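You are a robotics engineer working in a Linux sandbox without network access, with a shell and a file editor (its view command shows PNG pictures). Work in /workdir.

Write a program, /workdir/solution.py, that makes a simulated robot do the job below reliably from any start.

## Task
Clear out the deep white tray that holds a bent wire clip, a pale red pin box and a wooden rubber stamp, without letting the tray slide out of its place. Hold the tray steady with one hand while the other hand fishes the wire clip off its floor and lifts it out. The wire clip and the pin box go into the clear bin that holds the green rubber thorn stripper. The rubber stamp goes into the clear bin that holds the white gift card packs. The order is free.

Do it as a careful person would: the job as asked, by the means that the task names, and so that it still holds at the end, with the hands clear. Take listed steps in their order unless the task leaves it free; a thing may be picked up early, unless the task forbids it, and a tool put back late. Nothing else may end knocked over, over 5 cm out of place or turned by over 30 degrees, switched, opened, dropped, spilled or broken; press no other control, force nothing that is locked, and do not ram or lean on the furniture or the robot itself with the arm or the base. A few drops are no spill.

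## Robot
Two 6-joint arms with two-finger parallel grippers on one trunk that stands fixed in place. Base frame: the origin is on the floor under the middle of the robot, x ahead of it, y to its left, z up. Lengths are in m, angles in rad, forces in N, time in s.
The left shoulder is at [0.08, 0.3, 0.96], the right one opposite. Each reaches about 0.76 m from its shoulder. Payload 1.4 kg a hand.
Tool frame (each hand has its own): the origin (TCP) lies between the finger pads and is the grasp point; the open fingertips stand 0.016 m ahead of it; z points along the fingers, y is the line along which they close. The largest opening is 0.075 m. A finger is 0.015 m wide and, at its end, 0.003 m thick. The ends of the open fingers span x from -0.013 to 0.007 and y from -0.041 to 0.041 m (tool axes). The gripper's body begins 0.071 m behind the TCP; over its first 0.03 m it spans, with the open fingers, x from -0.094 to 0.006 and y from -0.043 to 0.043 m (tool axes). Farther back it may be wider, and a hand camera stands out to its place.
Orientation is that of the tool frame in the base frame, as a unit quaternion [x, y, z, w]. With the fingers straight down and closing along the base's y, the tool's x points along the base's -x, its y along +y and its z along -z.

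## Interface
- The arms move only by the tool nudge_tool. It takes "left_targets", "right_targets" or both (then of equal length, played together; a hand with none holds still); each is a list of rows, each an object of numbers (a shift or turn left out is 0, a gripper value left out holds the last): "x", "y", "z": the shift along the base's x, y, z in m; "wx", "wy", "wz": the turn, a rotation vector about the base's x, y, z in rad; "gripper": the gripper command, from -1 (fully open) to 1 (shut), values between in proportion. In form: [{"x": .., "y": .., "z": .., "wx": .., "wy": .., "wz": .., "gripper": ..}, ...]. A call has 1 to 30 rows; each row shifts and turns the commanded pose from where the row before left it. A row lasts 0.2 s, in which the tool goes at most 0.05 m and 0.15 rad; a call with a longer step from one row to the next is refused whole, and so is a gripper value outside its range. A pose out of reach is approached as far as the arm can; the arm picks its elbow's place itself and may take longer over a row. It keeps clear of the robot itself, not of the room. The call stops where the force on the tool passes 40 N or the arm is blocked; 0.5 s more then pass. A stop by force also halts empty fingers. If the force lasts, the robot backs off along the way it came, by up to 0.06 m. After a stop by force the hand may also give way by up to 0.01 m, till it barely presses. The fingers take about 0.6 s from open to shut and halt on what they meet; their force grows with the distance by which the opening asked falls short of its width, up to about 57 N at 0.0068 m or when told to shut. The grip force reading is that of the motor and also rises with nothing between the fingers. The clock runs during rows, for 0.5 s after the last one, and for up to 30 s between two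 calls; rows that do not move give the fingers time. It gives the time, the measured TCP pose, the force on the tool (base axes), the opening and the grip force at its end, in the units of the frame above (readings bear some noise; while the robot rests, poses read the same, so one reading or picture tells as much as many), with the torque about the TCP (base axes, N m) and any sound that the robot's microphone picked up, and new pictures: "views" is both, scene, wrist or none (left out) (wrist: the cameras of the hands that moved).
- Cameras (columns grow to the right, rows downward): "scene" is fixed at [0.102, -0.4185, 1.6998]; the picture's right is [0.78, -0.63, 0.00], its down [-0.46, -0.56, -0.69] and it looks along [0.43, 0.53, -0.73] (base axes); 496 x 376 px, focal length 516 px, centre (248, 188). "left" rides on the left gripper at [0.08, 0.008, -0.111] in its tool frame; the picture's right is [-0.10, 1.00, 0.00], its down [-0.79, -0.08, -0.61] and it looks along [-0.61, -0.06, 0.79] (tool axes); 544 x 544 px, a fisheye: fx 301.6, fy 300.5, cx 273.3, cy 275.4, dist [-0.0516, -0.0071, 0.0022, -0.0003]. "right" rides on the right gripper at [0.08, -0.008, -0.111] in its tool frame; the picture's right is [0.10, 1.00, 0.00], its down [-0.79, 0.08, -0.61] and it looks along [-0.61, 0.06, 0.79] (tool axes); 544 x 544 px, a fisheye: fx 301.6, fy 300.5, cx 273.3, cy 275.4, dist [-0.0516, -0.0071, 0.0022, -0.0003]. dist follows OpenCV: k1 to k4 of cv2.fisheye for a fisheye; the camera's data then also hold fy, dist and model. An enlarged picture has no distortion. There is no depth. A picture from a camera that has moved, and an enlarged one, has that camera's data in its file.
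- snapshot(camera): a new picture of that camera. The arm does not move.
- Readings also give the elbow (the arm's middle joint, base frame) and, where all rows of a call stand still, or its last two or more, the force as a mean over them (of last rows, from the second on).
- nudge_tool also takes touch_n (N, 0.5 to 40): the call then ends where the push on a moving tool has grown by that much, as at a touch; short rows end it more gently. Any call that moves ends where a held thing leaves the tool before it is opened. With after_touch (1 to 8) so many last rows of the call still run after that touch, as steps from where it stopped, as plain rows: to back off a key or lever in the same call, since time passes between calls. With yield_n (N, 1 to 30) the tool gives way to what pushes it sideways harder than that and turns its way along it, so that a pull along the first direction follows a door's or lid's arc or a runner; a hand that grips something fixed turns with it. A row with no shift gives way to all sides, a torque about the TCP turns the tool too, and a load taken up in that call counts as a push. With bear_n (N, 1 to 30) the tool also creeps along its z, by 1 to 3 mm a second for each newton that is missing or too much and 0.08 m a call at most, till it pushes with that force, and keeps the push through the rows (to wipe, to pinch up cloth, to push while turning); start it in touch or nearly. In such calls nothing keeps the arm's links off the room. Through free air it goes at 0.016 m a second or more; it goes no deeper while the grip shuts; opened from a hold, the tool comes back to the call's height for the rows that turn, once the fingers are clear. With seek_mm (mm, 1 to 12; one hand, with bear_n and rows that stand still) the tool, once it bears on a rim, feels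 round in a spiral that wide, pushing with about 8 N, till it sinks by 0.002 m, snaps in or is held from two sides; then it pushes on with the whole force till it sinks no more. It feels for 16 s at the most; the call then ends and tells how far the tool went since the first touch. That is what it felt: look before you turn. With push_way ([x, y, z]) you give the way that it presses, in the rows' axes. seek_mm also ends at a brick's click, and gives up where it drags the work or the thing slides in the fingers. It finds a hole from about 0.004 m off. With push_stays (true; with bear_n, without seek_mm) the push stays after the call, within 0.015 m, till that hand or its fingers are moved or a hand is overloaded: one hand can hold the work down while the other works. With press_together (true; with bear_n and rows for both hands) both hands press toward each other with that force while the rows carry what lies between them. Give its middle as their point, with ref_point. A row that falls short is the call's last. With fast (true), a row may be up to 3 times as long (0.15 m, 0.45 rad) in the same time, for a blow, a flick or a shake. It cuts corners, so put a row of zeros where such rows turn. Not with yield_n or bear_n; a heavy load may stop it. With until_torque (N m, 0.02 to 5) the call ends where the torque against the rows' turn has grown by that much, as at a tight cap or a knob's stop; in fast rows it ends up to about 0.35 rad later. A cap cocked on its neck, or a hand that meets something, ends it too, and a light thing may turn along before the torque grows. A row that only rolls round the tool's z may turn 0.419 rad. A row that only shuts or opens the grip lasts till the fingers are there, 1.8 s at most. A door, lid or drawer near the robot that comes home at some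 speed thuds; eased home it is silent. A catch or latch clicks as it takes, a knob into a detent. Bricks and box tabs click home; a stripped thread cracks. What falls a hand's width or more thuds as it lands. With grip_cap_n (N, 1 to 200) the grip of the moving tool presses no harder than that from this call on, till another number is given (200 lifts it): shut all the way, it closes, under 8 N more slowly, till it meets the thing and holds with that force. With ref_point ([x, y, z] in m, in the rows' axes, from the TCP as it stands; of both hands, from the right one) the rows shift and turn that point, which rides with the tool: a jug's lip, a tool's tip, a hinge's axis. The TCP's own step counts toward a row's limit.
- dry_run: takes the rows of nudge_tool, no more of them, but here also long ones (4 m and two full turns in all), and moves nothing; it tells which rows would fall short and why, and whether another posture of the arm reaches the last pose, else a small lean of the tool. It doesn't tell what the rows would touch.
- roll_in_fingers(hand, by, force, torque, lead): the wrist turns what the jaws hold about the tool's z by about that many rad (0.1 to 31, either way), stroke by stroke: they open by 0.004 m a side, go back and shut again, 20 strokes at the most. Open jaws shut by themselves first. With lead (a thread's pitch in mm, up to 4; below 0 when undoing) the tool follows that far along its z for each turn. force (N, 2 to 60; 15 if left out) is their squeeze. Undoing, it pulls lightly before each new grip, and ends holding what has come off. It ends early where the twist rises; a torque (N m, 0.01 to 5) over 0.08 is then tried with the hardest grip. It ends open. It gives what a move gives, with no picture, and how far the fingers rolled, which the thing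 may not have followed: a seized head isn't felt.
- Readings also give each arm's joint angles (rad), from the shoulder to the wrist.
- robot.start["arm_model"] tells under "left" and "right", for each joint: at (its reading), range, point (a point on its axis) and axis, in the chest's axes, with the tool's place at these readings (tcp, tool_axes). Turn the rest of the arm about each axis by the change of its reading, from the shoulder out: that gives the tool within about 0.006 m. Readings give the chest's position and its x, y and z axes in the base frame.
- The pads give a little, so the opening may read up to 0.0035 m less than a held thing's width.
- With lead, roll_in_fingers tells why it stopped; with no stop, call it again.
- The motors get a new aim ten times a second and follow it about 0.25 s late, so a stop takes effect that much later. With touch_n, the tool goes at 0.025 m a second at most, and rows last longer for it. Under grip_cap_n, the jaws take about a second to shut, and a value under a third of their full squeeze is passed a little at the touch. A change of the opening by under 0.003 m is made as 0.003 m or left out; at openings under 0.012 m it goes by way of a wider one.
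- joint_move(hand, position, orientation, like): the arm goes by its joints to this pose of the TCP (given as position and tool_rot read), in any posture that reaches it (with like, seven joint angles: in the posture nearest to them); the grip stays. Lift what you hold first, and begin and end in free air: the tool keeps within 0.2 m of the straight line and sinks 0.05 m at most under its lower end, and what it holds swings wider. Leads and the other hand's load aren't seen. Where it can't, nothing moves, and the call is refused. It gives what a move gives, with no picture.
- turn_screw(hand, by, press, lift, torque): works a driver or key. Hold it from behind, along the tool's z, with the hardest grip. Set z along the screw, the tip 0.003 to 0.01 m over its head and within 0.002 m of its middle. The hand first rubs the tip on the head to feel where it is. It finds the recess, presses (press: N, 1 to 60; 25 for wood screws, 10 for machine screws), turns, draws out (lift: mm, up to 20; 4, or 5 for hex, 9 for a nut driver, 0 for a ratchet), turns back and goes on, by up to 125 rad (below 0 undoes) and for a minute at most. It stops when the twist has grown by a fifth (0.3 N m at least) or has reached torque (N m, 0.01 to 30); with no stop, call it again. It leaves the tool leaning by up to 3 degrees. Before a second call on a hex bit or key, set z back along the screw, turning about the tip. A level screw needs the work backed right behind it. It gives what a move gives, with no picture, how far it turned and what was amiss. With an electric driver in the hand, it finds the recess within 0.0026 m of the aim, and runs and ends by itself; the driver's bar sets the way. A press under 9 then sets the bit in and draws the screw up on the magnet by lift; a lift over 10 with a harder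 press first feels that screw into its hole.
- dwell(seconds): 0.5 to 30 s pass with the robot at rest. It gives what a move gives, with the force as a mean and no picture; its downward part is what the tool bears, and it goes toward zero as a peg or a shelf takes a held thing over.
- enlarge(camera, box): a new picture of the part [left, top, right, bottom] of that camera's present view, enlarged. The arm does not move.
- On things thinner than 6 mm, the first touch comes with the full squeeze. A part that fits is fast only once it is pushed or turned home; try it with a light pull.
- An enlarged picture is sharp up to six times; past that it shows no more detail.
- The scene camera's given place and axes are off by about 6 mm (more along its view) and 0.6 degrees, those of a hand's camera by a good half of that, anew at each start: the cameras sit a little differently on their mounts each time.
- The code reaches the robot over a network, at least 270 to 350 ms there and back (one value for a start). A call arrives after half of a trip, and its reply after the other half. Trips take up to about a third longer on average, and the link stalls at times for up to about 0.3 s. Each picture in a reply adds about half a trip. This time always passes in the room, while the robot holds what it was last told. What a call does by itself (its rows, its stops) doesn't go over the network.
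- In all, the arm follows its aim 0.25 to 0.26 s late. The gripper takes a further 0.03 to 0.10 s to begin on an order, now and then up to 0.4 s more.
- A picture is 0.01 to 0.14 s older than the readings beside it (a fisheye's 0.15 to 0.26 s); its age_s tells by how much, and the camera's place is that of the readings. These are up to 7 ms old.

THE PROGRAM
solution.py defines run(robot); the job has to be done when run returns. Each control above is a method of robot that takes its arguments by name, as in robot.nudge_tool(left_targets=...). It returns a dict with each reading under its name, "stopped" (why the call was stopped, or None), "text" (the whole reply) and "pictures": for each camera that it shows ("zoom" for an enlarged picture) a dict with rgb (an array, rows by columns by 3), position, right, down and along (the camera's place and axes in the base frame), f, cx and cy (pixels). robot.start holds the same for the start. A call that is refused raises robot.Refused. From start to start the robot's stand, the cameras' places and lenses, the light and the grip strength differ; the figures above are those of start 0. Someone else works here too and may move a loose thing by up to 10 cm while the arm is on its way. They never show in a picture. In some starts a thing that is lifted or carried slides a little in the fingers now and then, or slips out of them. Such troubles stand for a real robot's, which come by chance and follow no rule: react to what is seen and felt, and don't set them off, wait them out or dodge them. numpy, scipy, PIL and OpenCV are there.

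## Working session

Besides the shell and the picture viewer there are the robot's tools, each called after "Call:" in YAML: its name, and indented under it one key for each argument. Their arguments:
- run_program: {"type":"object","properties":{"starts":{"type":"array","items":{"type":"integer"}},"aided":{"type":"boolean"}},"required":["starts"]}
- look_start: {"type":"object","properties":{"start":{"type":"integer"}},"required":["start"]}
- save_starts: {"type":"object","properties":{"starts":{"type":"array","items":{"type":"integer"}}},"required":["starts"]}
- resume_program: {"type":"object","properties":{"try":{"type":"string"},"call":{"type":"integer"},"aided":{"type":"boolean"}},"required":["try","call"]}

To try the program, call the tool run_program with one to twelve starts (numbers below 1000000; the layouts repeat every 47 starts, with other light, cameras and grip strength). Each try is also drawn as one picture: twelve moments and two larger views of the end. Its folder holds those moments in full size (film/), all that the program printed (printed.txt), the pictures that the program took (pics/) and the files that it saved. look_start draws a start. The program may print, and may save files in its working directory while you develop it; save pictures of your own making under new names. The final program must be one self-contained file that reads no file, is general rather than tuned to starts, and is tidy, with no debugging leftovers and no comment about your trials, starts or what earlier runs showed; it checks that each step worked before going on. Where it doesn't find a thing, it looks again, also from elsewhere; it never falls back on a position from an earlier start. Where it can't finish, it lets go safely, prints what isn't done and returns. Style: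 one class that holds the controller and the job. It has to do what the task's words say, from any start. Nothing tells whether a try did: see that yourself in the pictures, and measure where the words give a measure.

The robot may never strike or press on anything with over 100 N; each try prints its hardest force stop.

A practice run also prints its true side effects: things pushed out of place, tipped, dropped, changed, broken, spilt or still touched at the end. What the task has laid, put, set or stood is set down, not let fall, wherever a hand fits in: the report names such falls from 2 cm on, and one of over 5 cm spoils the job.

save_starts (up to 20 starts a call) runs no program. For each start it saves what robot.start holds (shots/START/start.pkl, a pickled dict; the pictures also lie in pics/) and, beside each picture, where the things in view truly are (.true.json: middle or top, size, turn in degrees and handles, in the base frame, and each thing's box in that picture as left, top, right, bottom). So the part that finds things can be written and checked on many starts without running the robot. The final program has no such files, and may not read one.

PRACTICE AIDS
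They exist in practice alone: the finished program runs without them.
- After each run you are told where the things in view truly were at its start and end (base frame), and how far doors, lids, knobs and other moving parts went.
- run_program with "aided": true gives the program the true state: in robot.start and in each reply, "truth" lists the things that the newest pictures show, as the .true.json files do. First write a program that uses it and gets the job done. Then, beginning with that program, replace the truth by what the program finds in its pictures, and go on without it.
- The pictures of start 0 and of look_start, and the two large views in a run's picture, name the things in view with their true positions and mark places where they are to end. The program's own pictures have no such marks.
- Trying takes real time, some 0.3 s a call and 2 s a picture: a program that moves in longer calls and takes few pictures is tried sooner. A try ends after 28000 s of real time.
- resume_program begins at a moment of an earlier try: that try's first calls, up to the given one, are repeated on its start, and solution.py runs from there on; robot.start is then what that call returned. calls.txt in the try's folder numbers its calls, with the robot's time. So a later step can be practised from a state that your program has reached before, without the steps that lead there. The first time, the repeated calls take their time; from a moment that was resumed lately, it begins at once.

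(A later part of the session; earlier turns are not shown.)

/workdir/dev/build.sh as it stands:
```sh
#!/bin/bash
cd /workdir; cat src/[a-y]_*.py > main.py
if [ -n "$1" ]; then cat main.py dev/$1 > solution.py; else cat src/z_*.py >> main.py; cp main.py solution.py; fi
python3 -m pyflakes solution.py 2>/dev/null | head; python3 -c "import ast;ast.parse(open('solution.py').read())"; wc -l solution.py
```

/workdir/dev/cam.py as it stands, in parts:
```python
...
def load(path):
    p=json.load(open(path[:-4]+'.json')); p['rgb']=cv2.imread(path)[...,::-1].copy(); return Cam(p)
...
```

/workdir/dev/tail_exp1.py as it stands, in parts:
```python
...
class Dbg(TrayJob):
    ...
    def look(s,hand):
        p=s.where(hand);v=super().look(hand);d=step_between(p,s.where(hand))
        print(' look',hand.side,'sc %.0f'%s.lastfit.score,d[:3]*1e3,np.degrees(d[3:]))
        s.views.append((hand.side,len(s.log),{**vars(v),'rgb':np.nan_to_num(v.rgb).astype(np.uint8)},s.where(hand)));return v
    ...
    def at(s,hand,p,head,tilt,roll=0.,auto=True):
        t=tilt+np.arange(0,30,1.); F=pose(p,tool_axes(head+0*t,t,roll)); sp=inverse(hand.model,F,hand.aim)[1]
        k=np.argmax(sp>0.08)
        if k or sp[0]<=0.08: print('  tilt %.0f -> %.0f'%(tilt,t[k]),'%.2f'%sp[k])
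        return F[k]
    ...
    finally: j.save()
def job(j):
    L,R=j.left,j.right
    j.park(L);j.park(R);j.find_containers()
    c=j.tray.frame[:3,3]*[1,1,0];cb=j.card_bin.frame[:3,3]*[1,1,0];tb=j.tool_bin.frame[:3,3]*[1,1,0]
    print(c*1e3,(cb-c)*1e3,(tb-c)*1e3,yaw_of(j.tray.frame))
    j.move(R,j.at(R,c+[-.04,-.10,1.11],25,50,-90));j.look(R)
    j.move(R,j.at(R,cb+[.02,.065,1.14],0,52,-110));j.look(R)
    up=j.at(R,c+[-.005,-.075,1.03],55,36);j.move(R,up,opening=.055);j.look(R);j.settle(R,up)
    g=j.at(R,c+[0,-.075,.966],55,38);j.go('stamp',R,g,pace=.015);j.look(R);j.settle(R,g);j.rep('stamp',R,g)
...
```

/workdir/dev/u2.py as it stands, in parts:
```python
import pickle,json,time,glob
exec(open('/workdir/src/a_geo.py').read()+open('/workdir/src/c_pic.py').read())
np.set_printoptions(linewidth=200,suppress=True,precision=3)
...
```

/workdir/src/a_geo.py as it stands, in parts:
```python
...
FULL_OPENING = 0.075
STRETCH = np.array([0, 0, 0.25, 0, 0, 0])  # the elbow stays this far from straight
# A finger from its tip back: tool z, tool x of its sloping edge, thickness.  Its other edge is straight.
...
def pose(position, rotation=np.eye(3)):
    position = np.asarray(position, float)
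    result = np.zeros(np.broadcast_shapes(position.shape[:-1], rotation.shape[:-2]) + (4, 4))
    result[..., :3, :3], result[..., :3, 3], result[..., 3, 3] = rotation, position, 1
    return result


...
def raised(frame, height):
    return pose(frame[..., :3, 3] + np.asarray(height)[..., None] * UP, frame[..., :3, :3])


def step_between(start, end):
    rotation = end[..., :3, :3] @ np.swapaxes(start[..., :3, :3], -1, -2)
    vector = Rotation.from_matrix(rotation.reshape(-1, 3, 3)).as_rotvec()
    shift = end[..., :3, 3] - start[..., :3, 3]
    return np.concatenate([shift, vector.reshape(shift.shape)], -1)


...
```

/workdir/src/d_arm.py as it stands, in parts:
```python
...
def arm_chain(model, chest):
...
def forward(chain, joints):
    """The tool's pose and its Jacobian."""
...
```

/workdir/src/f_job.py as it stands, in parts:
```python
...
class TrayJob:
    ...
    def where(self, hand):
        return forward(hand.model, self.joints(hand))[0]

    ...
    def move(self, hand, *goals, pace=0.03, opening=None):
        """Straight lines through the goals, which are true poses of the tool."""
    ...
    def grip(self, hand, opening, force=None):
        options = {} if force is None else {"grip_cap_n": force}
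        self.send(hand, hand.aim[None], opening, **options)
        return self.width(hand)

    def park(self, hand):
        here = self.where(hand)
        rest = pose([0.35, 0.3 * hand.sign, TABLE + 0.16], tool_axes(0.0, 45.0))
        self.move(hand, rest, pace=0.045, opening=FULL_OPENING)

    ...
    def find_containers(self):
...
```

```bash
cd /workdir && cat > dev/u8.py <<'E'
import pickle,sys
exec(''.join(open('/workdir/src/'+f).read() for f in('a_geo.py','c_pic.py','d_arm.py')))
np.set_printoptions(linewidth=220,suppress=True,formatter={'float':lambda v:'%5.1f'%v})
D=pickle.load(open(sys.argv[1]+'/log.pkl','rb'));d=pickle.load(open('shots/%s/start.pkl'%sys.argv[1].split('start')[1],'rb'))
ch={h:arm_chain(d['arm_model'][h],pose(d['chest position'],np.array(d['chest axes']).T)) for h in('left','right')}
k=np.r_[[1e3]*3,[57.3]*3]
for i,l in enumerate(D['log']):
    if int(sys.argv[2])<=i<int(sys.argv[3]):
        h=l['h'];F=lambda q:forward(ch[h],q)[0];a=l['aims'];rd=pose(l['r'][h+'_position'],Rotation.from_quat(l['r'][h+'_tool_rot']).as_matrix())
        print('%3d'%i,h[0],'%2d'%len(a),'dA',(step_between(F(l['a0']),F(a[-1]))*k).clip(-99,99)[:5],'dq',(step_between(F(l['q0']),F(l['q']))*k).clip(-99,99)[:5],'lag',step_between(rd,F(a[-1]))*k,'fk',(step_between(rd,F(l['q']))*k)[:3],'el %.2f'%l['q'][2])
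E
python3 dev/u8.py runs/007_start2 6 112
```

```text
  6 r 12 dA [-45.5  59.3 -99.0  58.0  41.8] dq [-43.2  58.9 -99.0  56.3  42.9] lag [  1.8  -0.4   5.3   0.7  -0.8  -0.1] fk [  0.0   0.1   0.4] el 0.47
  7 r  1 dA [  0.0   0.0   0.0   0.0   0.0] dq [  0.0   0.0   0.0   0.0   0.0] lag [  1.8  -0.4   5.4   0.8  -0.7  -0.1] fk [  0.0   0.1   0.5] el 0.47
  8 r  1 dA [  3.0   0.6   6.6   1.5  -0.8] dq [  3.9   0.9   9.5   1.9  -1.4] lag [  1.1  -1.1   2.4   0.5  -0.1   0.0] fk [  0.2  -0.3   0.4] el 0.46
  9 r  1 dA [ -0.9  -0.3  -3.1  -0.3   0.7] dq [ -1.8  -0.8  -2.8  -0.3   0.6] lag [  1.8  -0.9   2.3   0.4   0.0   0.0] fk [ -0.0  -0.5   0.7] el 0.47
 10 r  5 dA [  4.2   1.0 -65.8   1.2  -1.2] dq [  4.1   0.8 -74.0   0.6  -0.0] lag [  2.1  -0.5   9.8   1.0  -1.1   0.1] fk [  0.3  -0.3  -0.0] el 1.03
 11 r  1 dA [  1.7  -0.3   9.9   0.9  -1.1] dq [  0.7  -0.3   7.0   1.0  -0.8] lag [  2.7  -0.5  12.7   0.8  -1.4   0.1] fk [ -0.1  -0.4  -0.2] el 1.04
 12 r  1 dA [  1.0   0.1   2.9  -0.1  -0.3] dq [  1.7   0.5   7.9   0.3  -0.8] lag [  2.0  -0.7   8.3   0.4  -0.9   0.1] fk [ -0.2  -0.0   0.4] el 1.02
 13 r  1 dA [ -0.5  -0.4  -5.0  -0.3   0.5] dq [ -0.6  -1.2  -4.4  -0.1   0.3] lag [  2.3  -0.3   7.8   0.3  -0.7   0.1] fk [  0.0  -0.5   0.5] el 1.04
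 14 r  1 dA [  0.0   0.0   0.0   0.0   0.0] dq [ -0.5   1.0   0.0   0.0  -0.0] lag [  2.4  -0.5   7.5   0.2  -0.5   0.1] fk [ -0.4   0.3   0.2] el 1.04
 15 r  1 dA [  2.3   1.4  -0.3  -0.3   0.4] dq [  2.1  -0.5   7.8   0.1  -0.5] lag [  3.3   0.7  -0.4  -0.1   0.3   0.3] fk [  0.3  -0.4   0.3] el 1.01
 16 r  1 dA [ -1.2   1.3 -11.1  -0.6   1.3] dq [ -0.7   2.6  -6.4  -0.5   1.0] lag [  2.4  -0.2  -5.3  -0.2   0.7   0.2] fk [ -0.1  -0.1   0.2] el 0.98
 17 r  1 dA [  1.0  -0.6  -1.7   0.1  -0.1] dq [  1.4  -1.3  -2.6  -0.1   0.2] lag [  2.8   0.0  -3.8   0.1   0.2   0.2] fk [  0.7  -0.5   0.7] el 0.98
 18 r  1 dA [  0.0   0.0   0.0   0.0   0.0] dq [ -1.2  -0.6  -5.4  -0.0   0.7] lag [  3.5   0.7   1.4   0.0  -0.4   0.2] fk [  0.3  -0.4   0.6] el 0.99
 19 r  7 dA [  5.3  -1.2  94.2   4.3  -3.5] dq [  6.7   1.1  97.9   3.8  -4.3] lag [  1.7  -1.5  -2.6   0.5   0.4  -0.2] fk [ -0.2  -0.3   0.2] el 0.39
 20 r  1 dA [  1.9  -1.2  -2.9   0.5   0.4] dq [  1.1  -1.0 -15.0  -0.1   1.8] lag [  2.7  -1.4   9.3   1.0  -1.0   0.0] fk [ -0.0  -0.1   0.1] el 0.47
 21 r  1 dA [ -0.3  -0.5   8.6   0.4  -0.9] dq [ -0.6  -2.8  16.2   1.0  -1.5] lag [  2.9   0.5   2.2   0.4  -0.4   0.2] fk [ -0.1  -0.5   0.6] el 0.44
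 22 r  1 dA [ -1.6   1.5 -15.6  -1.2   2.0] dq [ -1.9   0.2 -15.9  -1.0   2.2] lag [  3.0   2.1   1.6   0.3  -0.5   0.2] fk [ -0.3  -0.1  -0.3] el 0.46
 23 r  1 dA [ -1.7   0.5  -0.9  -0.3   0.3] dq [ -0.3   1.7  -2.5  -0.0   0.2] lag [  2.1   0.7   3.2   0.1  -0.4  -0.1] fk [  0.1  -0.3  -0.3] el 0.47
 24 r  1 dA [  0.0   0.0   0.0   0.0   0.0] dq [  0.0   0.0   0.0   0.0   0.0] lag [  2.2   0.5   3.4   0.1  -0.4  -0.1] fk [  0.2  -0.5  -0.1] el 0.47
 25 r 12 dA [ 60.5 -99.0   9.5   0.3  -1.5] dq [ 58.8 -99.0  14.6   0.4  -1.8] lag [  3.8  -2.1  -0.6  -0.2  -0.1  -0.8] fk [  0.2  -0.1   0.9] el 0.51
 26 r  1 dA [ -0.7  -3.2 -11.2  -0.7   1.8] dq [ -1.2  -4.1 -13.3  -1.0   2.1] lag [  4.6  -1.8   0.7  -0.0  -0.2  -0.5] fk [  0.4  -0.7   0.1] el 0.49
 27 r  1 dA [ -0.1   0.8  -0.2   0.2   0.1] dq [  0.9   0.7   1.6   0.2   0.1] lag [  3.2  -1.4  -1.3   0.1  -0.1  -0.1] fk [ -0.0  -0.4  -0.1] el 0.42
 28 r  1 dA [  4.0   1.4  10.1   0.5  -2.1] dq [  3.0   1.6   3.2   0.4  -1.3] lag [  4.1  -1.1   5.5   0.1  -1.0  -0.0] fk [ -0.1   0.0  -0.2] el 0.46
 29 r  1 dA [ -2.0  -0.9  -6.3  -0.4   1.3] dq [ -0.1  -0.7  -6.8  -0.3   0.8] lag [  2.0  -1.7   5.6  -0.1  -0.5   0.1] fk [ -0.2  -0.4  -0.6] el 0.48
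 30 r  1 dA [  0.0   0.0   0.0   0.0   0.0] dq [ -0.2  -0.1  -2.2  -0.1   0.3] lag [  2.5  -1.3   8.3  -0.0  -0.8   0.2] fk [  0.0  -0.0  -0.1] el 0.49
 31 r  7 dA [  1.0   2.7 -80.9   1.5   4.9] dq [ -0.2   2.2 -78.1   1.0   4.9] lag [  3.4  -0.9   5.4   0.5  -0.9  -0.4] fk [ -0.3  -0.1  -0.2] el 0.85
 32 r  1 dA [  3.6  -0.9   5.6   0.6  -0.9] dq [  1.6  -1.1   2.9   0.6  -0.4] lag [  5.4  -0.9   7.8   0.5  -1.4  -0.3] fk [ -0.4  -0.3  -0.4] el 0.84
 33 r  1 dA [  2.0   0.3   2.7   0.0  -0.5] dq [  2.4   0.4   3.6   0.0  -0.7] lag [  5.3  -0.9   7.0   0.5  -1.2  -0.2] fk [ -0.1  -0.2  -0.2] el 0.83
 34 r  1 dA [  0.0   0.0   0.0   0.0   0.0] dq [  0.0   0.0   0.0   0.0   0.0] lag [  5.3  -0.8   7.0   0.5  -1.2  -0.2] fk [ -0.1  -0.1  -0.2] el 0.83
 35 r  1 dA [  0.0   0.0   0.0   0.0   0.0] dq [  0.8  -0.2   0.3   0.2  -0.2] lag [  4.3  -1.0   6.5   0.4  -1.0  -0.1] fk [ -0.3  -0.5  -0.4] el 0.83
 36 r  5 dA [ -7.9  -0.1  80.2  -1.7  -4.5] dq [ -4.5  -2.2  91.4  -0.5  -6.2] lag [  1.2   1.1  -3.3  -0.7   0.5   0.3] fk [ -0.1  -0.4   0.9] el 0.49
 37 r  7 dA [-99.0 -99.0   4.7  -0.4  -1.5] dq [-99.0 -99.0   1.9  -1.1  -1.8] lag [ -1.4  -0.2  -0.9  -0.2   0.9   0.2] fk [ -0.1  -0.0   0.6] el 2.01
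 38 l 16 dA [ 99.0 -99.0  50.0  67.1 -19.1] dq [ 99.0 -99.0  51.4  66.7 -19.1] lag [  1.0  -3.2   0.0  -0.1   0.2  -0.7] fk [ -0.1  -0.3  -0.4] el 1.58
 39 l  1 dA [  0.0   0.0   0.0   0.0   0.0] dq [  0.7  -0.4   0.8  -0.1  -0.1] lag [  0.3  -2.7  -0.2  -0.1   0.2  -0.7] fk [ -0.1  -0.1   0.2] el 1.58
 40 l  4 dA [ 84.8  37.8  28.3  13.4  -5.1] dq [ 81.2  31.0  30.0  12.5  -5.1] lag [  4.0   3.8  -2.2   0.8   0.4   0.3] fk [ -0.2  -0.5  -0.1] el 1.11
 41 l  1 dA [  0.0   0.0   0.0   0.0   0.0] dq [  0.4   1.0   0.8  -0.0  -0.1] lag [  4.0   3.6  -2.5   0.8   0.4   0.3] fk [  0.2   0.3   0.4] el 1.11
 42 l 17 dA [-45.8 -99.0 -99.0 -79.5   9.7] dq [-40.1 -99.0 -99.0 -78.4  10.4] lag [ -1.6  -3.6   7.6  -0.6  -0.5  -0.3] fk [  0.3   0.1   0.5] el 0.52
 43 l  1 dA [  0.0   0.0   0.0   0.0   0.0] dq [ -0.9  -0.8  -1.0   0.1   0.1] lag [ -1.3  -3.5   8.5  -0.7  -0.6  -0.2] fk [ -0.2  -0.5   0.4] el 0.53
 44 l  1 dA [ -2.8  -4.0  11.3  -1.0  -0.0] dq [ -3.0  -2.9  20.5  -1.6  -1.0] lag [ -0.9  -4.0  -1.0  -0.0   0.2  -0.2] fk [  0.0   0.0   0.1] el 0.42
 45 l  1 dA [ -1.8   0.4 -18.1   1.5   2.2] dq [ -3.3  -0.5 -19.0   1.4   2.7] lag [  0.2  -3.1   0.3  -0.1  -0.1  -0.0] fk [ -0.4   0.1   0.4] el 0.41
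 46 l  1 dA [  0.8   1.4   0.2   0.3  -0.2] dq [  1.4   1.4   1.2  -0.1  -0.1] lag [  0.0  -3.0  -1.0   0.3  -0.0   0.1] fk [  0.0   0.3   0.2] el 0.41
 47 l  1 dA [ -0.3  -0.3   0.3   0.3  -0.2] dq [ -1.2  -0.9  -6.9   0.7   0.6] lag [  0.8  -2.8   5.8  -0.1  -0.7   0.1] fk [ -0.1  -0.1  -0.3] el 0.43
 48 l  6 dA [  8.7  -0.1 -81.0  -1.4   1.6] dq [  7.8  -5.6 -80.2  -0.9   0.9] lag [  1.7   2.5   6.1  -0.7  -0.2   0.3] fk [ -0.1  -0.3   0.8] el 0.92
 49 l  1 dA [  1.8   2.9   5.3  -0.6  -0.1] dq [  1.5   4.8   0.2  -0.2   0.5] lag [  2.4   0.9  11.0  -1.0  -0.9   0.2] fk [  0.2   0.0   0.6] el 0.91
 50 l  1 dA [  0.3  -2.0   5.1  -0.4  -0.6] dq [  0.9  -0.6   2.8  -0.2  -0.3] lag [  1.4  -0.7  12.6  -1.2  -1.1  -0.0] fk [ -0.1  -0.2  -0.2] el 0.90
 51 l  1 dA [ -0.6  -1.4   2.3  -0.2  -0.4] dq [  0.3  -1.6   5.3  -0.4  -0.6] lag [  0.9  -0.4  10.3  -1.0  -0.9  -0.1] fk [  0.2  -0.1   0.5] el 0.90
 52 l  1 dA [ -0.8   0.2  -3.0   0.2   0.3] dq [ -0.0   0.0  -1.3  -0.0  -0.0] lag [ -0.4  -0.2   8.3  -0.7  -0.6  -0.2] fk [ -0.2  -0.1   0.2] el 0.91
 53 l  1 dA [  0.0   0.0   0.0   0.0   0.0] dq [ -0.3   0.2  -0.7   0.1   0.1] lag [ -0.4  -0.2   8.3  -0.7  -0.6  -0.2] fk [ -0.5   0.2  -0.5] el 0.92
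 54 l  1 dA [  0.0   0.0   0.0   0.0   0.0] dq [ -0.3  -1.0   2.6  -0.4  -0.0] lag [  0.4   0.7   6.3  -0.5  -0.6  -0.1] fk [  0.0   0.1   0.1] el 0.91
 55 l  6 dA [  0.3   0.9  87.7   1.0  -4.6] dq [ -0.7   1.4  93.5  -0.1  -4.8] lag [  1.4  -0.2   1.0   0.7  -0.5  -0.2] fk [  0.0  -0.2   0.6] el 0.45
 56 l  1 dA [  0.0   0.0   0.0   0.0   0.0] dq [  0.0   0.0   0.0   0.0   0.0] lag [  1.5  -0.2   0.8   0.7  -0.5  -0.2] fk [  0.1  -0.2   0.4] el 0.45
 57 l 11 dA [ -2.4  99.0  -2.6   0.2   4.8] dq [ -4.2  99.0 -10.0   1.5   5.4] lag [  3.3   1.9   7.9  -0.5  -1.1  -0.3] fk [ -0.0  -0.2   0.1] el 1.25
 58 l  1 dA [  3.2   2.2   7.9  -0.5  -1.1] dq [  2.2   2.5   2.1  -0.7  -0.2] lag [  4.5   2.0  13.3  -0.5  -1.9  -0.1] fk [  0.3   0.3  -0.2] el 1.24
 59 l  1 dA [  0.9  -0.4   5.7   0.1  -0.8] dq [  0.7  -0.8   7.1  -0.1  -0.9] lag [  4.4   1.9  11.7  -0.2  -1.8  -0.1] fk [ -0.2  -0.4  -0.3] el 1.23
 60 l  1 dA [  0.5   0.4  -1.5   0.2   0.0] dq [  1.7  -0.3   2.3  -0.1  -0.5] lag [  3.3   2.2   8.1   0.1  -1.3  -0.1] fk [ -0.1  -0.7  -0.1] el 1.22
 61 l  1 dA [ -1.2   0.7  -3.8   0.3   0.5] dq [  0.2   1.1  -0.0   0.1  -0.0] lag [  2.2   2.6   4.5   0.3  -0.9   0.3] fk [  0.2   0.0   0.1] el 1.22
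 62 l  1 dA [  0.0   0.0   0.0   0.0   0.0] dq [  0.0   0.0   0.0   0.0   0.0] lag [  2.2   2.6   4.4   0.3  -0.9   0.3] fk [  0.2   0.0  -0.0] el 1.22
 63 l  9 dA [ -3.1  -2.1 -99.0  -0.1   1.4] dq [ -4.1   0.7 -91.3   0.0   0.6] lag [  3.0  -0.3  -3.9   0.2  -0.1   0.4] fk [  0.2  -0.1   0.5] el 1.59
 64 l  1 dA [  2.8  -0.2  -4.5   0.2   0.0] dq [  1.4  -0.9  -1.7   0.0  -0.2] lag [  4.5  -0.3  -7.0   0.4   0.3   0.4] fk [  0.2  -0.8   0.2] el 1.59
 65 l  1 dA [  1.5   0.7  -2.8   0.2   0.2] dq [  0.2   1.0   0.0  -0.0  -0.0] lag [  5.7   0.2  -9.6   0.6   0.6   0.6] fk [  0.1  -0.1   0.4] el 1.59
 66 l  1 dA [  1.3  -0.3  -1.9   0.2   0.1] dq [  3.4  -1.6  -0.2   0.1  -0.0] lag [  3.9   1.5 -11.8   0.6   0.7   0.8] fk [  0.4  -0.1  -0.0] el 1.57
 67 l  1 dA [ -2.1   1.4  -2.5   0.0   0.3] dq [  0.5   1.4   0.1  -0.0  -0.1] lag [  1.4   1.4 -13.8   0.7   1.0   0.6] fk [  0.4  -0.2   0.5] el 1.57
 68 l  1 dA [  0.0   0.0   0.0   0.0   0.0] dq [  0.0   0.0   0.0   0.0   0.0] lag [  1.3   1.4 -13.9   0.7   1.0   0.6] fk [  0.3  -0.2   0.4] el 1.57
 69 l  1 dA [  0.0   0.0   0.0   0.0   0.0] dq [  0.0  -0.2   0.9  -0.1  -0.1] lag [  1.0   2.0 -14.9   0.8   1.0   0.7] fk [  0.0   0.2   0.3] el 1.57
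 70 l  6 dA [ -2.7  -1.1  99.0  -0.6  -0.7] dq [ -1.0  -0.9  86.4   0.0   0.6] lag [ -0.8   1.5   2.0   0.2  -0.2   0.1] fk [ -0.1  -0.1  -0.1] el 1.22
 71 r 14 dA [ 99.0  99.0 -28.4  -5.9   3.9] dq [ 99.0  99.0 -26.1  -6.9   3.9] lag [ -0.4   3.3  -1.7   0.2   0.5   0.6] fk [  0.2   0.2   0.1] el 0.70
 72 r  1 dA [  0.0   0.0   0.0   0.0   0.0] dq [ -0.2   0.4   0.0  -0.0  -0.1] lag [ -0.1   2.7  -1.9   0.1   0.4   0.5] fk [  0.4  -0.0  -0.1] el 0.70
 73 r  1 dA [ -1.2   3.0  -2.4   0.1   0.7] dq [ -2.3   2.8  -2.5  -0.3   0.8] lag [  0.5   2.8  -1.7   0.5   0.5   0.6] fk [ -0.2  -0.2   0.0] el 0.68
 74 r  5 dA [  1.7  -1.5 -64.3  -8.1  -8.5] dq [  1.9   0.8 -71.7  -7.8  -7.3] lag [  0.4   0.5   6.2   0.3  -0.8   0.0] fk [  0.0  -0.1   0.6] el 1.20
 75 r  1 dA [  0.3   0.6   5.6   0.2  -0.7] dq [ -0.4  -0.2   3.2   0.2  -0.4] lag [  0.9   1.2   7.9   0.2  -1.0   0.0] fk [ -0.2  -0.3  -0.2] el 1.21
 76 r  1 dA [  0.7   0.8   2.4  -0.0  -0.3] dq [  0.1   0.7   1.0  -0.2  -0.2] lag [  1.8   1.6   9.4   0.4  -1.1  -0.1] fk [  0.0   0.0  -0.1] el 1.20
 77 r  1 dA [  0.7   0.1   1.4   0.2  -0.1] dq [  1.7   0.9   4.2   0.2  -0.5] lag [  1.2   0.4   6.6   0.3  -0.8  -0.1] fk [  0.4  -0.4  -0.1] el 1.19
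 78 r  1 dA [ -0.9  -0.7  -2.8  -0.1   0.4] dq [ -0.3  -0.2  -0.7  -0.0   0.0] lag [  0.6  -0.1   4.7   0.2  -0.4  -0.2] fk [  0.3  -0.4  -0.0] el 1.20
 79 r  1 dA [  0.0   0.0   0.0   0.0   0.0] dq [  0.0   0.0   0.0   0.0   0.0] lag [  0.6  -0.1   4.8   0.2  -0.4  -0.2] fk [  0.3  -0.4   0.1] el 1.20
 80 r  1 dA [  0.9  -0.3  -2.0   0.2   0.2] dq [ -0.3   0.1  -1.1   0.1   0.3] lag [  1.1   0.2   3.4   0.3  -0.4   0.1] fk [ -0.4   0.3  -0.4] el 1.20
 81 r  1 dA [  0.0   0.0   0.0   0.0   0.0] dq [ -0.1  -0.4   0.7  -0.0  -0.1] lag [  1.3   0.7   3.3   0.3  -0.4   0.3] fk [ -0.2   0.4   0.2] el 1.20
 82 r  1 dA [  0.0   0.0   0.0   0.0   0.0] dq [  0.0   0.0   0.0   0.0   0.0] lag [  1.3   0.7   3.3   0.3  -0.4   0.3] fk [ -0.2   0.4   0.2] el 1.20
 83 l  8 dA [-15.5 -99.0 -34.1   2.5   7.0] dq [-16.1 -99.0 -43.1   2.6   8.4] lag [ -0.4  -1.3   9.8  -0.6  -1.4  -0.6] fk [  0.0   0.1   0.0] el 0.94
 84 l  1 dA [  0.0   0.0   0.0   0.0   0.0] dq [ -0.4  -0.9   0.5  -0.0  -0.1] lag [ -0.2  -1.0   9.7  -0.6  -1.4  -0.6] fk [ -0.2  -0.6   0.4] el 0.94
 85 l  1 dA [ -1.0  -2.1  11.8  -0.9  -1.6] dq [ -0.6  -1.4  14.5  -1.0  -1.8] lag [ -0.8  -1.7   6.7  -0.5  -1.2  -0.5] fk [ -0.4  -0.5   0.1] el 0.95
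 86 l  1 dA [ -0.2  -0.9  -2.7   0.0   0.2] dq [ -1.4  -0.6  -2.3  -0.0  -0.1] lag [  0.4  -1.7   5.9  -0.4  -0.8  -0.4] fk [ -0.2  -0.2  -0.2] el 0.97
 87 l  5 dA [  0.1   0.6 -72.7   1.7   2.8] dq [  5.2  -3.7 -55.5   0.4   0.2] lag [ -4.2   2.7 -11.1   0.9   1.6   0.1] fk [  0.2  -0.2   0.0] el 1.18
 88 l  1 dA [ -4.7   2.9 -10.9   0.9   1.7] dq [  0.9  -1.4  -2.3  -0.1  -0.4] lag [ -9.7   6.8 -18.5   1.9   3.7   0.3] fk [  0.3  -0.4   1.2] el 1.19
 89 l  1 dA [ -5.7   4.3  -8.2   1.1   2.1] dq [ -1.9   1.0  -2.4   0.4   0.8] lag [-13.8   9.6 -24.6   2.6   4.9   0.6] fk [ -0.1  -0.9   0.8] el 1.18
 90 l  1 dA [ -1.2   2.3  -5.2   0.4   0.7] dq [  0.0   0.3  -1.5   0.1   0.1] lag [-15.0  12.5 -28.4   3.0   5.6   1.0] fk [ -0.0  -0.2   0.7] el 1.19
 91 l  1 dA [ -0.5   1.8  -2.0   0.2   0.3] dq [ -3.9   0.4  -7.6   0.0   0.9] lag [-11.7  13.9 -23.4   3.2   5.0   1.5] fk [ -0.1  -0.2   0.1] el 1.21
 92 l  1 dA [  0.0   0.0   0.0   0.0   0.0] dq [ -1.9   0.6  -1.8   0.3   0.6] lag [-10.0  13.5 -21.1   2.8   4.5   1.3] fk [ -0.3   0.1   0.6] el 1.21
 93 l  1 dA [  6.6   6.1   3.5  -0.4  -0.7] dq [  0.5   0.3  -0.4  -0.3   0.4] lag [ -3.9  18.9 -18.0   2.6   3.5   2.2] fk [ -0.3  -0.2  -0.2] el 1.20
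 94 l  1 dA [  3.9   6.7   2.4   0.1  -0.4] dq [  1.4   4.0   0.3  -0.0   0.4] lag [ -0.8  21.8 -15.7   2.7   2.5   2.5] fk [  0.2  -0.0  -0.0] el 1.19
 95 l  1 dA [  1.2   3.3   1.7   0.2  -0.5] dq [ -0.2   0.6   0.8  -0.0  -0.0] lag [ -0.2  24.0 -14.4   2.8   2.1   2.6] fk [ -0.4  -0.5   0.4] el 1.19
 96 l  1 dA [  1.3   2.7   0.9   0.2  -0.5] dq [  0.5   1.3   0.1  -0.2   0.1] lag [  1.0  26.2 -13.6   3.3   1.5   2.6] fk [ -0.0   0.2   0.4] el 1.19
 97 l  3 dA [ -0.2 -24.5  11.8  -2.9  -2.2] dq [  1.2  -3.4   1.1  -0.6  -1.0] lag [ -0.4   4.7  -2.5   1.0   0.3   0.5] fk [  0.0  -0.2   0.8] el 1.21
 98 l  1 dA [ -0.1  -0.0  -3.0   0.0   0.0] dq [  1.4  -0.2  -0.4  -0.0  -0.4] lag [ -1.7   4.9  -5.5   1.1   0.8   0.4] fk [  0.1  -0.2   0.4] el 1.21
 99 l  1 dA [ -0.1  -0.0  -3.0   0.0   0.0] dq [  0.9  -0.9  -0.4  -0.1  -0.4] lag [ -2.7   5.5  -8.1   1.3   1.1   0.5] fk [  0.1  -0.4   0.4] el 1.22
100 l  1 dA [ -0.1  -0.0  -3.0   0.0   0.0] dq [  1.5  -0.5  -0.2  -0.3  -0.5] lag [ -4.3   6.1 -10.9   1.4   1.5   0.4] fk [ -0.1  -0.3   0.4] el 1.23
101 l  2 dA [  4.3  -6.4  12.3  -1.5  -1.6] dq [ -0.4  -1.5   0.1  -0.0  -0.0] lag [  0.2   1.5   0.3   0.2   0.1   0.1] fk [ -0.3  -0.0  -0.6] el 1.23
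102 l  1 dA [  0.4   1.5   0.9   0.0   0.0] dq [  0.7   0.5   0.7  -0.1  -0.1] lag [  0.3   2.3   1.2   0.2   0.1   0.2] fk [  0.2  -0.3   0.1] el 1.23
103 l  1 dA [  0.0   0.0   0.0   0.0   0.0] dq [  0.0   0.0   0.0   0.0   0.0] lag [  0.3   2.4   1.2   0.2   0.1   0.2] fk [  0.2  -0.2   0.1] el 1.23
104 l  1 dA [  0.0   0.0   0.0   0.0   0.0] dq [ -0.7   0.9   1.4   0.1   0.2] lag [  0.8   1.7   0.0   0.2  -0.1   0.2] fk [ -0.1  -0.0   0.3] el 1.22
105 l  1 dA [  0.0   0.0   0.0   0.0   0.0] dq [  0.0   0.0   0.0   0.0   0.0] lag [  0.8   1.7  -0.1   0.2  -0.0   0.3] fk [ -0.1  -0.0   0.2] el 1.22
106 l  8 dA [ -3.5   4.5  99.0  -0.4   0.2] dq [ -5.2   5.6  99.0  -0.5  -0.2] lag [  2.3   0.2  -1.9   0.2   0.3   0.0] fk [ -0.3  -0.4   0.4] el 0.67
107 l  1 dA [  2.2   0.8  -3.1   0.2   0.5] dq [  1.2   0.6  -4.0   0.3   0.7] lag [  3.6   0.9  -1.8   0.2   0.2   0.2] fk [ -0.1   0.0  -0.4] el 0.65
108 l  1 dA [ -0.1   0.6  -2.4   0.2   0.4] dq [  0.7   0.8  -1.1   0.2   0.4] lag [  2.8   0.5  -2.8   0.1   0.1   0.2] fk [ -0.2  -0.2  -0.2] el 0.62
109 l  1 dA [  0.8  -0.8   2.9  -0.3  -0.8] dq [  1.9  -0.7  -0.8  -0.1  -0.2] lag [  1.5   0.6   1.3  -0.1  -0.4   0.1] fk [ -0.4   0.0   0.2] el 0.62
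110 l  1 dA [ -1.1  -0.1   3.7  -0.2  -0.6] dq [  0.5  -0.2  -1.3  -0.1  -0.2] lag [  0.3   0.9   6.1  -0.2  -0.7   0.0] fk [ -0.0   0.3  -0.0] el 0.64
111 l  1 dA [  0.0   0.0   0.0   0.0   0.0] dq [  0.0   0.0   0.0   0.0   0.0] lag [  0.3   0.9   6.2  -0.2  -0.7   0.0] fk [ -0.0   0.3   0.1] el 0.64
```

```bash
cd /workdir && python3 - <<'E'
s=open('src/a_geo.py').read()
s=s.replace("STRETCH = np.array([0, 0, 0.25,","STRETCH = np.array([0, 0, 0.42,")
open('src/a_geo.py','w').write(s)
s=open('dev/tail_exp1.py').read()
open('dev/dbg.py','w').write(s[:s.index('def job(j)')])
E
cat dev/dbg.py > dev/tail_exp2.py; cat >> dev/tail_exp2.py <<'E'
def job(j):
    L,R=j.left,j.right
    j.park(L);j.park(R);j.find_containers()
    c=j.tray.frame[:3,3]*[1,1,0]
    j.move(L,j.at(L,c+[-.04,.10,1.11],-25,50,90));j.look(L)
    # free air beside the table
    base=j.at(L,[.47,.1+c[1],1.03],-15,44)
    j.move(L,raised(base,.06),opening=.03)
    def lag(): return step_between(j.where(L),forward(L.model,L.aim)[0])[:3]*1e3
    for pace in(.03,.012,.005):
        out=[]
        for k in range(3):
            j.move(L,raised(base,.05));a=lag();j.move(L,base,pace=pace);out.append('%s>%s'%(a[2].round(1),lag()))
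        print('pace',pace,*out)
    for pace,d in((.03,-.003),(.001,-.003),(.03,.003),(.001,.003)):
        out=[]
        for k in range(4):
            j.move(L,raised(forward(L.model,L.aim)[0],d),pace=pace);out.append(lag()[2])
        print('steps',pace,d,np.array(out))
    out=[]
    for o in(.01,.03,0,.03):
        j.grip(L,o);out.append(lag()[2])
    print('grip',np.array(out))
    P=c+[.033,.047,0]
    up=j.at(L,P+[0,0,1.0],-15,40);j.move(L,raised(up,.02),up,opening=.012);j.look(L)
    g=j.at(L,P+[0,0,.935],-15,34);j.move(L,g,pace=.012);j.look(L);print('tilt',np.degrees(np.arccos(-g[2,2])))
    out=[]
    for k in range(9):
        g=raised(g,-.004);j.move(L,g,pace=.002);out.append((g[2,3]*1e3,j.where(L)[2,3]*1e3,j.state['left_ft_force'][2]))
    print(np.array(out).T);j.look(L);print(j.where(L)[:3,3]*1e3)
    j.move(L,up)
E
dev/build.sh tail_exp2.py
```

```text
537 solution.py
```

Call:
run_program:
  starts: [2,9,21]

```text
start 2: the program ran to its end; ended at 92 s after 61 calls; force stops 0; side effects: none; picture: runs/008_start2/film.png
truly, at the start (base frame, m): rubber stamp middle [0.54, -0.055, 0.943], turned 0.0 degrees; card bin middle [0.56, -0.185, 0.934], turned 90.0 degrees; ribbon tray middle [0.54, 0.02, 0.936], turned 90.0 degrees; bent wire clip middle [0.547, 0.075, 0.913], turned 90.0 degrees; tool bin middle [0.56, 0.235, 0.934], turned 90.0 degrees; pin box middle [0.54, 0.005, 0.924], turned 0.0 degrees; lace roll middle [0.488, 0.275, 0.921], turned 89.0 degrees; gold ring middle [0.527, -0.229, 0.909], turned 130.0 degrees; gold ring middle [0.529, -0.229, 0.912], turned -150.0 degrees; gold ring middle [0.528, -0.215, 0.915], turned -90.0 degrees; gold ring middle [0.529, -0.206, 0.912], turned -130.0 degrees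; ring tub middle [0.54, -0.217, 0.926], turned 90.0 degrees; thorn stripper middle [0.549, 0.236, 0.906], turned 89.0 degrees; gold ring middle [0.552, -0.22, 0.915], turned -110.0 degrees; gold ring middle [0.551, -0.206, 0.912], turned -170.0 degrees; gift card pack middle [0.54, -0.178, 0.942], turned 90.0 degrees
truly, at the end (base frame, m): rubber stamp middle [0.542, -0.056, 0.943], turned -1.0 degrees; card bin middle [0.56, -0.185, 0.934], turned 90.0 degrees; ribbon tray middle [0.543, 0.019, 0.936], turned 89.0 degrees; bent wire clip middle [0.552, 0.074, 0.913], turned 90.0 degrees; tool bin middle [0.56, 0.235, 0.934], turned 90.0 degrees; pin box middle [0.543, 0.004, 0.924], turned -1.0 degrees; chalkboard tag middle [0.628, 0.226, 0.916], turned 89.0 degrees; wire paddle middle [0.612, 0.235, 0.912], turned 89.0 degrees; thorn stripper middle [0.549, 0.236, 0.906], turned 89.0 degrees; heart pick middle [0.771, 0.182, 0.956], turned 131.0 degrees; gift card pack middle [0.54, -0.161, 0.947], turned 90.0 degrees; lace roll middle [0.488, 0.275, 0.921], turned 89.0 degrees; gold ring middle [0.529, -0.229, 0.912], turned -150.0 degrees; stub wire bundle middle [0.584, 0.293, 0.909], turned 90.0 degrees; gold ring middle [0.528, -0.215, 0.915], turned -90.0 degrees; ring tub middle [0.54, -0.217, 0.926], turned 90.0 degrees
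 look left sc 103 [-4.   1.9  1.9] [ 1.3 -0.3  0.9]
pace 0.03 2.1>[-1.2  0.4  6.4] 0.3>[-0.   0.9  4.6] -1.9>[0.1 2.1 4.6]
pace 0.012 -0.2>[-0.4  0.4  3.2] 1.8>[-0.2  0.1  3.7] -0.2>[-0.6  1.3  3.3]
pace 0.005 -2.3>[-0.8  0.6  3.5] -1.7>[-1.   0.5  2.9] -5.5>[-0.8  0.4  2.8]
steps 0.03 -0.003 [1.6 0.1 0.2 2. ]
steps 0.001 -0.003 [ 0.9  1.4 -0.6  0. ]
steps 0.03 0.003 [3.  6.1 4.7 5. ]
steps 0.001 0.003 [6.5 4.7 4.9 6.2]
grip [5.4 5.4 5.4 5. ]
 look left sc 85 [-1.6 -2.6 -4.9] [ 0.1 -0.4  0.1]
 look left sc 62 [-0.3 -1.  -0.6] [ 0.   0.1 -0.2]
tilt 34.00000000000001
[[931.  927.  923.  919.  915.  911.  907.  903.  899. ]
 [935.9 935.  927.4 925.1 919.6 919.  918.1 918.9 917.8]
 [  1.2   2.3   1.6   2.1   1.6   3.8   4.7   4.9   4.4]]
 look left sc 21 [0. 0. 0.] [0. 0. 0.]
[574.7  65.3 917.8]

start 9: the program ran to its end; ended at 93 s after 61 calls; force stops 0; side effects: none; picture: runs/008_start9/film.png
truly, at the start (base frame, m): rubber stamp middle [0.54, -0.005, 0.943], turned 0.0 degrees; card bin middle [0.56, -0.135, 0.934], turned 90.0 degrees; ribbon tray middle [0.54, 0.07, 0.936], turned 90.0 degrees; bent wire clip middle [0.547, 0.125, 0.913], turned 90.0 degrees; tool bin middle [0.56, 0.285, 0.934], turned 90.0 degrees; pin box middle [0.54, 0.055, 0.924], turned 0.0 degrees; gold ring middle [0.527, -0.179, 0.909], turned 130.0 degrees; lace roll middle [0.488, 0.325, 0.921], turned 89.0 degrees; gold ring middle [0.528, -0.165, 0.915], turned -90.0 degrees; gold ring middle [0.527, -0.156, 0.909], turned 150.0 degrees; gold ring middle [0.529, -0.156, 0.912], turned -130.0 degrees; ring tub middle [0.54, -0.167, 0.926], turned 90.0 degrees; gold ring middle [0.552, -0.17, 0.915], turned -110.0 degrees; key bunch middle [0.603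, -0.251, 0.908], turned 0.0 degrees; gold ring middle [0.551, -0.156, 0.912], turned -170.0 degrees; gift card pack middle [0.54, -0.128, 0.942], turned 90.0 degrees
truly, at the end (base frame, m): rubber stamp middle [0.541, -0.006, 0.943], turned 0.0 degrees; card bin middle [0.56, -0.135, 0.934], turned 90.0 degrees; ribbon tray middle [0.542, 0.069, 0.936], turned 90.0 degrees; bent wire clip middle [0.55, 0.124, 0.913], turned 90.0 degrees; tool bin middle [0.56, 0.285, 0.934], turned 90.0 degrees; pin box middle [0.542, 0.054, 0.924], turned 0.0 degrees; chalkboard tag middle [0.628, 0.276, 0.916], turned 89.0 degrees; wire paddle middle [0.612, 0.285, 0.912], turned 89.0 degrees; thorn stripper middle [0.549, 0.286, 0.906], turned 89.0 degrees; small peg middle [0.648, 0.303, 0.907], turned 89.0 degrees; heart pick middle [0.771, 0.232, 0.956], turned 131.0 degrees; lace roll middle [0.488, 0.325, 0.921], turned 89.0 degrees; gift card pack middle [0.54, -0.111, 0.947], turned 90.0 degrees; stub wire bundle middle [0.584, 0.343, 0.909], turned 90.0 degrees; heart pick middle [0.815, 0.216, 0.943], turned 136.0 degrees; gift card pack middle [0.54, -0.128, 0.942], turned 90.0 degrees
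 look left sc 95 [15.5 -1.7  4.6] [ 2.  -1.7 -1.1]
pace 0.03 2.7>[ 1.  -0.3  2.5] -0.9>[ 0.5 -0.   2.5] -1.5>[ 1.1 -0.2  3.7]
pace 0.012 -0.8>[ 0.9 -0.6  2.5] -2.4>[ 0.9 -0.6  2. ] -0.4>[ 1.7 -0.5  2.4]
pace 0.005 -1.7>[ 1.1 -1.2  2.1] -0.9>[ 1.5 -1.4  2.5] -2.2>[ 1.8 -1.5  2.8]
steps 0.03 -0.003 [1.9 2.2 3.  3. ]
steps 0.001 -0.003 [2.8 2.5 1.8 1.8]
steps 0.03 0.003 [4.1 7.2 7.6 6.8]
steps 0.001 0.003 [7.6 6.3 7.7 8.6]
grip [7.4 7.4 7.4 7.4]
 look left sc 67 [ 1.2 -0.8  1.5] [ 0.  -0.2  0. ]
 look left sc 51 [ 1.2 -0.3  0.2] [-0.1  0.2  0. ]
tilt 34.00000000000001
[[931.  927.  923.  919.  915.  911.  907.  903.  899. ]
 [935.5 931.1 927.  924.5 921.  919.2 918.7 918.7 918.5]
 [  1.9   1.4   1.6   1.5   1.4   3.4   4.6   5.7   6.2]]
 look left sc 20 [-0.4  0.2 -0.7] [0.  0.1 0. ]
[594.4 117.2 917.8]

start 21: the program ran to its end; ended at 95 s after 61 calls; force stops 0; side effects: none; picture: runs/008_start21/film.png
truly, at the start (base frame, m): rubber stamp middle [0.54, -0.005, 0.943], turned 0.0 degrees; card bin middle [0.56, -0.135, 0.934], turned 90.0 degrees; ribbon tray middle [0.54, 0.07, 0.936], turned 90.0 degrees; bent wire clip middle [0.547, 0.125, 0.913], turned 90.0 degrees; tool bin middle [0.56, 0.285, 0.934], turned 90.0 degrees; pin box middle [0.54, 0.055, 0.924], turned 0.0 degrees; gold ring middle [0.527, -0.179, 0.909], turned 130.0 degrees; gold ring middle [0.529, -0.179, 0.912], turned -150.0 degrees; lace roll middle [0.488, 0.325, 0.921], turned 89.0 degrees; gold ring middle [0.528, -0.165, 0.915], turned -90.0 degrees; gold ring middle [0.527, -0.156, 0.909], turned 150.0 degrees; gold ring middle [0.529, -0.156, 0.912], turned -130.0 degrees; ring tub middle [0.54, -0.167, 0.926], turned 90.0 degrees; gold ring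 middle [0.552, -0.17, 0.915], turned -110.0 degrees; key bunch middle [0.603, -0.251, 0.908], turned 0.0 degrees; gold ring middle [0.551, -0.156, 0.912], turned -170.0 degrees
truly, at the end (base frame, m): rubber stamp middle [0.543, -0.006, 0.943], turned -1.0 degrees; card bin middle [0.56, -0.135, 0.934], turned 90.0 degrees; ribbon tray middle [0.544, 0.069, 0.936], turned 89.0 degrees; bent wire clip middle [0.553, 0.124, 0.913], turned 89.0 degrees; tool bin middle [0.56, 0.285, 0.934], turned 90.0 degrees; pin box middle [0.544, 0.054, 0.924], turned -1.0 degrees; push pin middle [0.648, 0.245, 0.914], turned 89.0 degrees; chalkboard tag middle [0.628, 0.276, 0.916], turned 89.0 degrees; wire paddle middle [0.612, 0.285, 0.912], turned 89.0 degrees; thorn stripper middle [0.549, 0.286, 0.906], turned 89.0 degrees; small peg middle [0.648, 0.303, 0.907], turned 89.0 degrees; heart pick middle [0.771, 0.232, 0.956], turned 131.0 degrees; gift card pack middle [0.54, -0.111, 0.947], turned 90.0 degrees; lace roll middle [0.488, 0.325, 0.921], turned 89.0 degrees; stub wire bundle middle [0.584, 0.343, 0.909], turned 90.0 degrees; gift card pack middle [0.54, -0.128, 0.942], turned 90.0 degrees
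 look left sc 100 [-2.1  2.4  4.1] [-1.3 -0.5  2.2]
pace 0.03 -2.7>[-4.1  2.2  2.7] -2.5>[-0.2  2.9  2.6] -1.2>[-0.4  1.2  5.1]
pace 0.012 -0.3>[0.3 1.3 3.3] -2.9>[-0.   2.   4.3] -2.5>[-1.1  1.4  4.3]
pace 0.005 -0.0>[-1.3  1.5  3.2] -0.3>[-1.1  1.8  2.9] -3.6>[-2.5  1.9  0.1]
steps 0.03 -0.003 [ 1.3  0.7  0.9 -0.4]
steps 0.001 -0.003 [ 0.9  0.9 -1.  -0.2]
steps 0.03 0.003 [2.8 4.1 6.3 4.5]
steps 0.001 0.003 [4.4 6.6 7.1 6.5]
grip [5.9 5.9 5.9 5.9]
 look left sc 79 [-1.7 -1.2 -4.5] [0.3 0.1 0. ]
 look left sc 56 [ 1.   0.6 -0.2] [-0.1  0.2  0. ]
tilt 34.00000000000001
[[931.  927.  923.  919.  915.  911.  907.  903.  899. ]
 [935.5 934.2 928.9 924.9 922.4 919.6 919.4 919.3 919.9]
 [  1.4   1.5   1.3   1.8   2.1   3.8   4.7   6.2   6.3]]
 look left sc 13 [-0.4 -1.  -1.1] [ 0.   0.1 -0.1]
[584.7 112.2 918.8]
```

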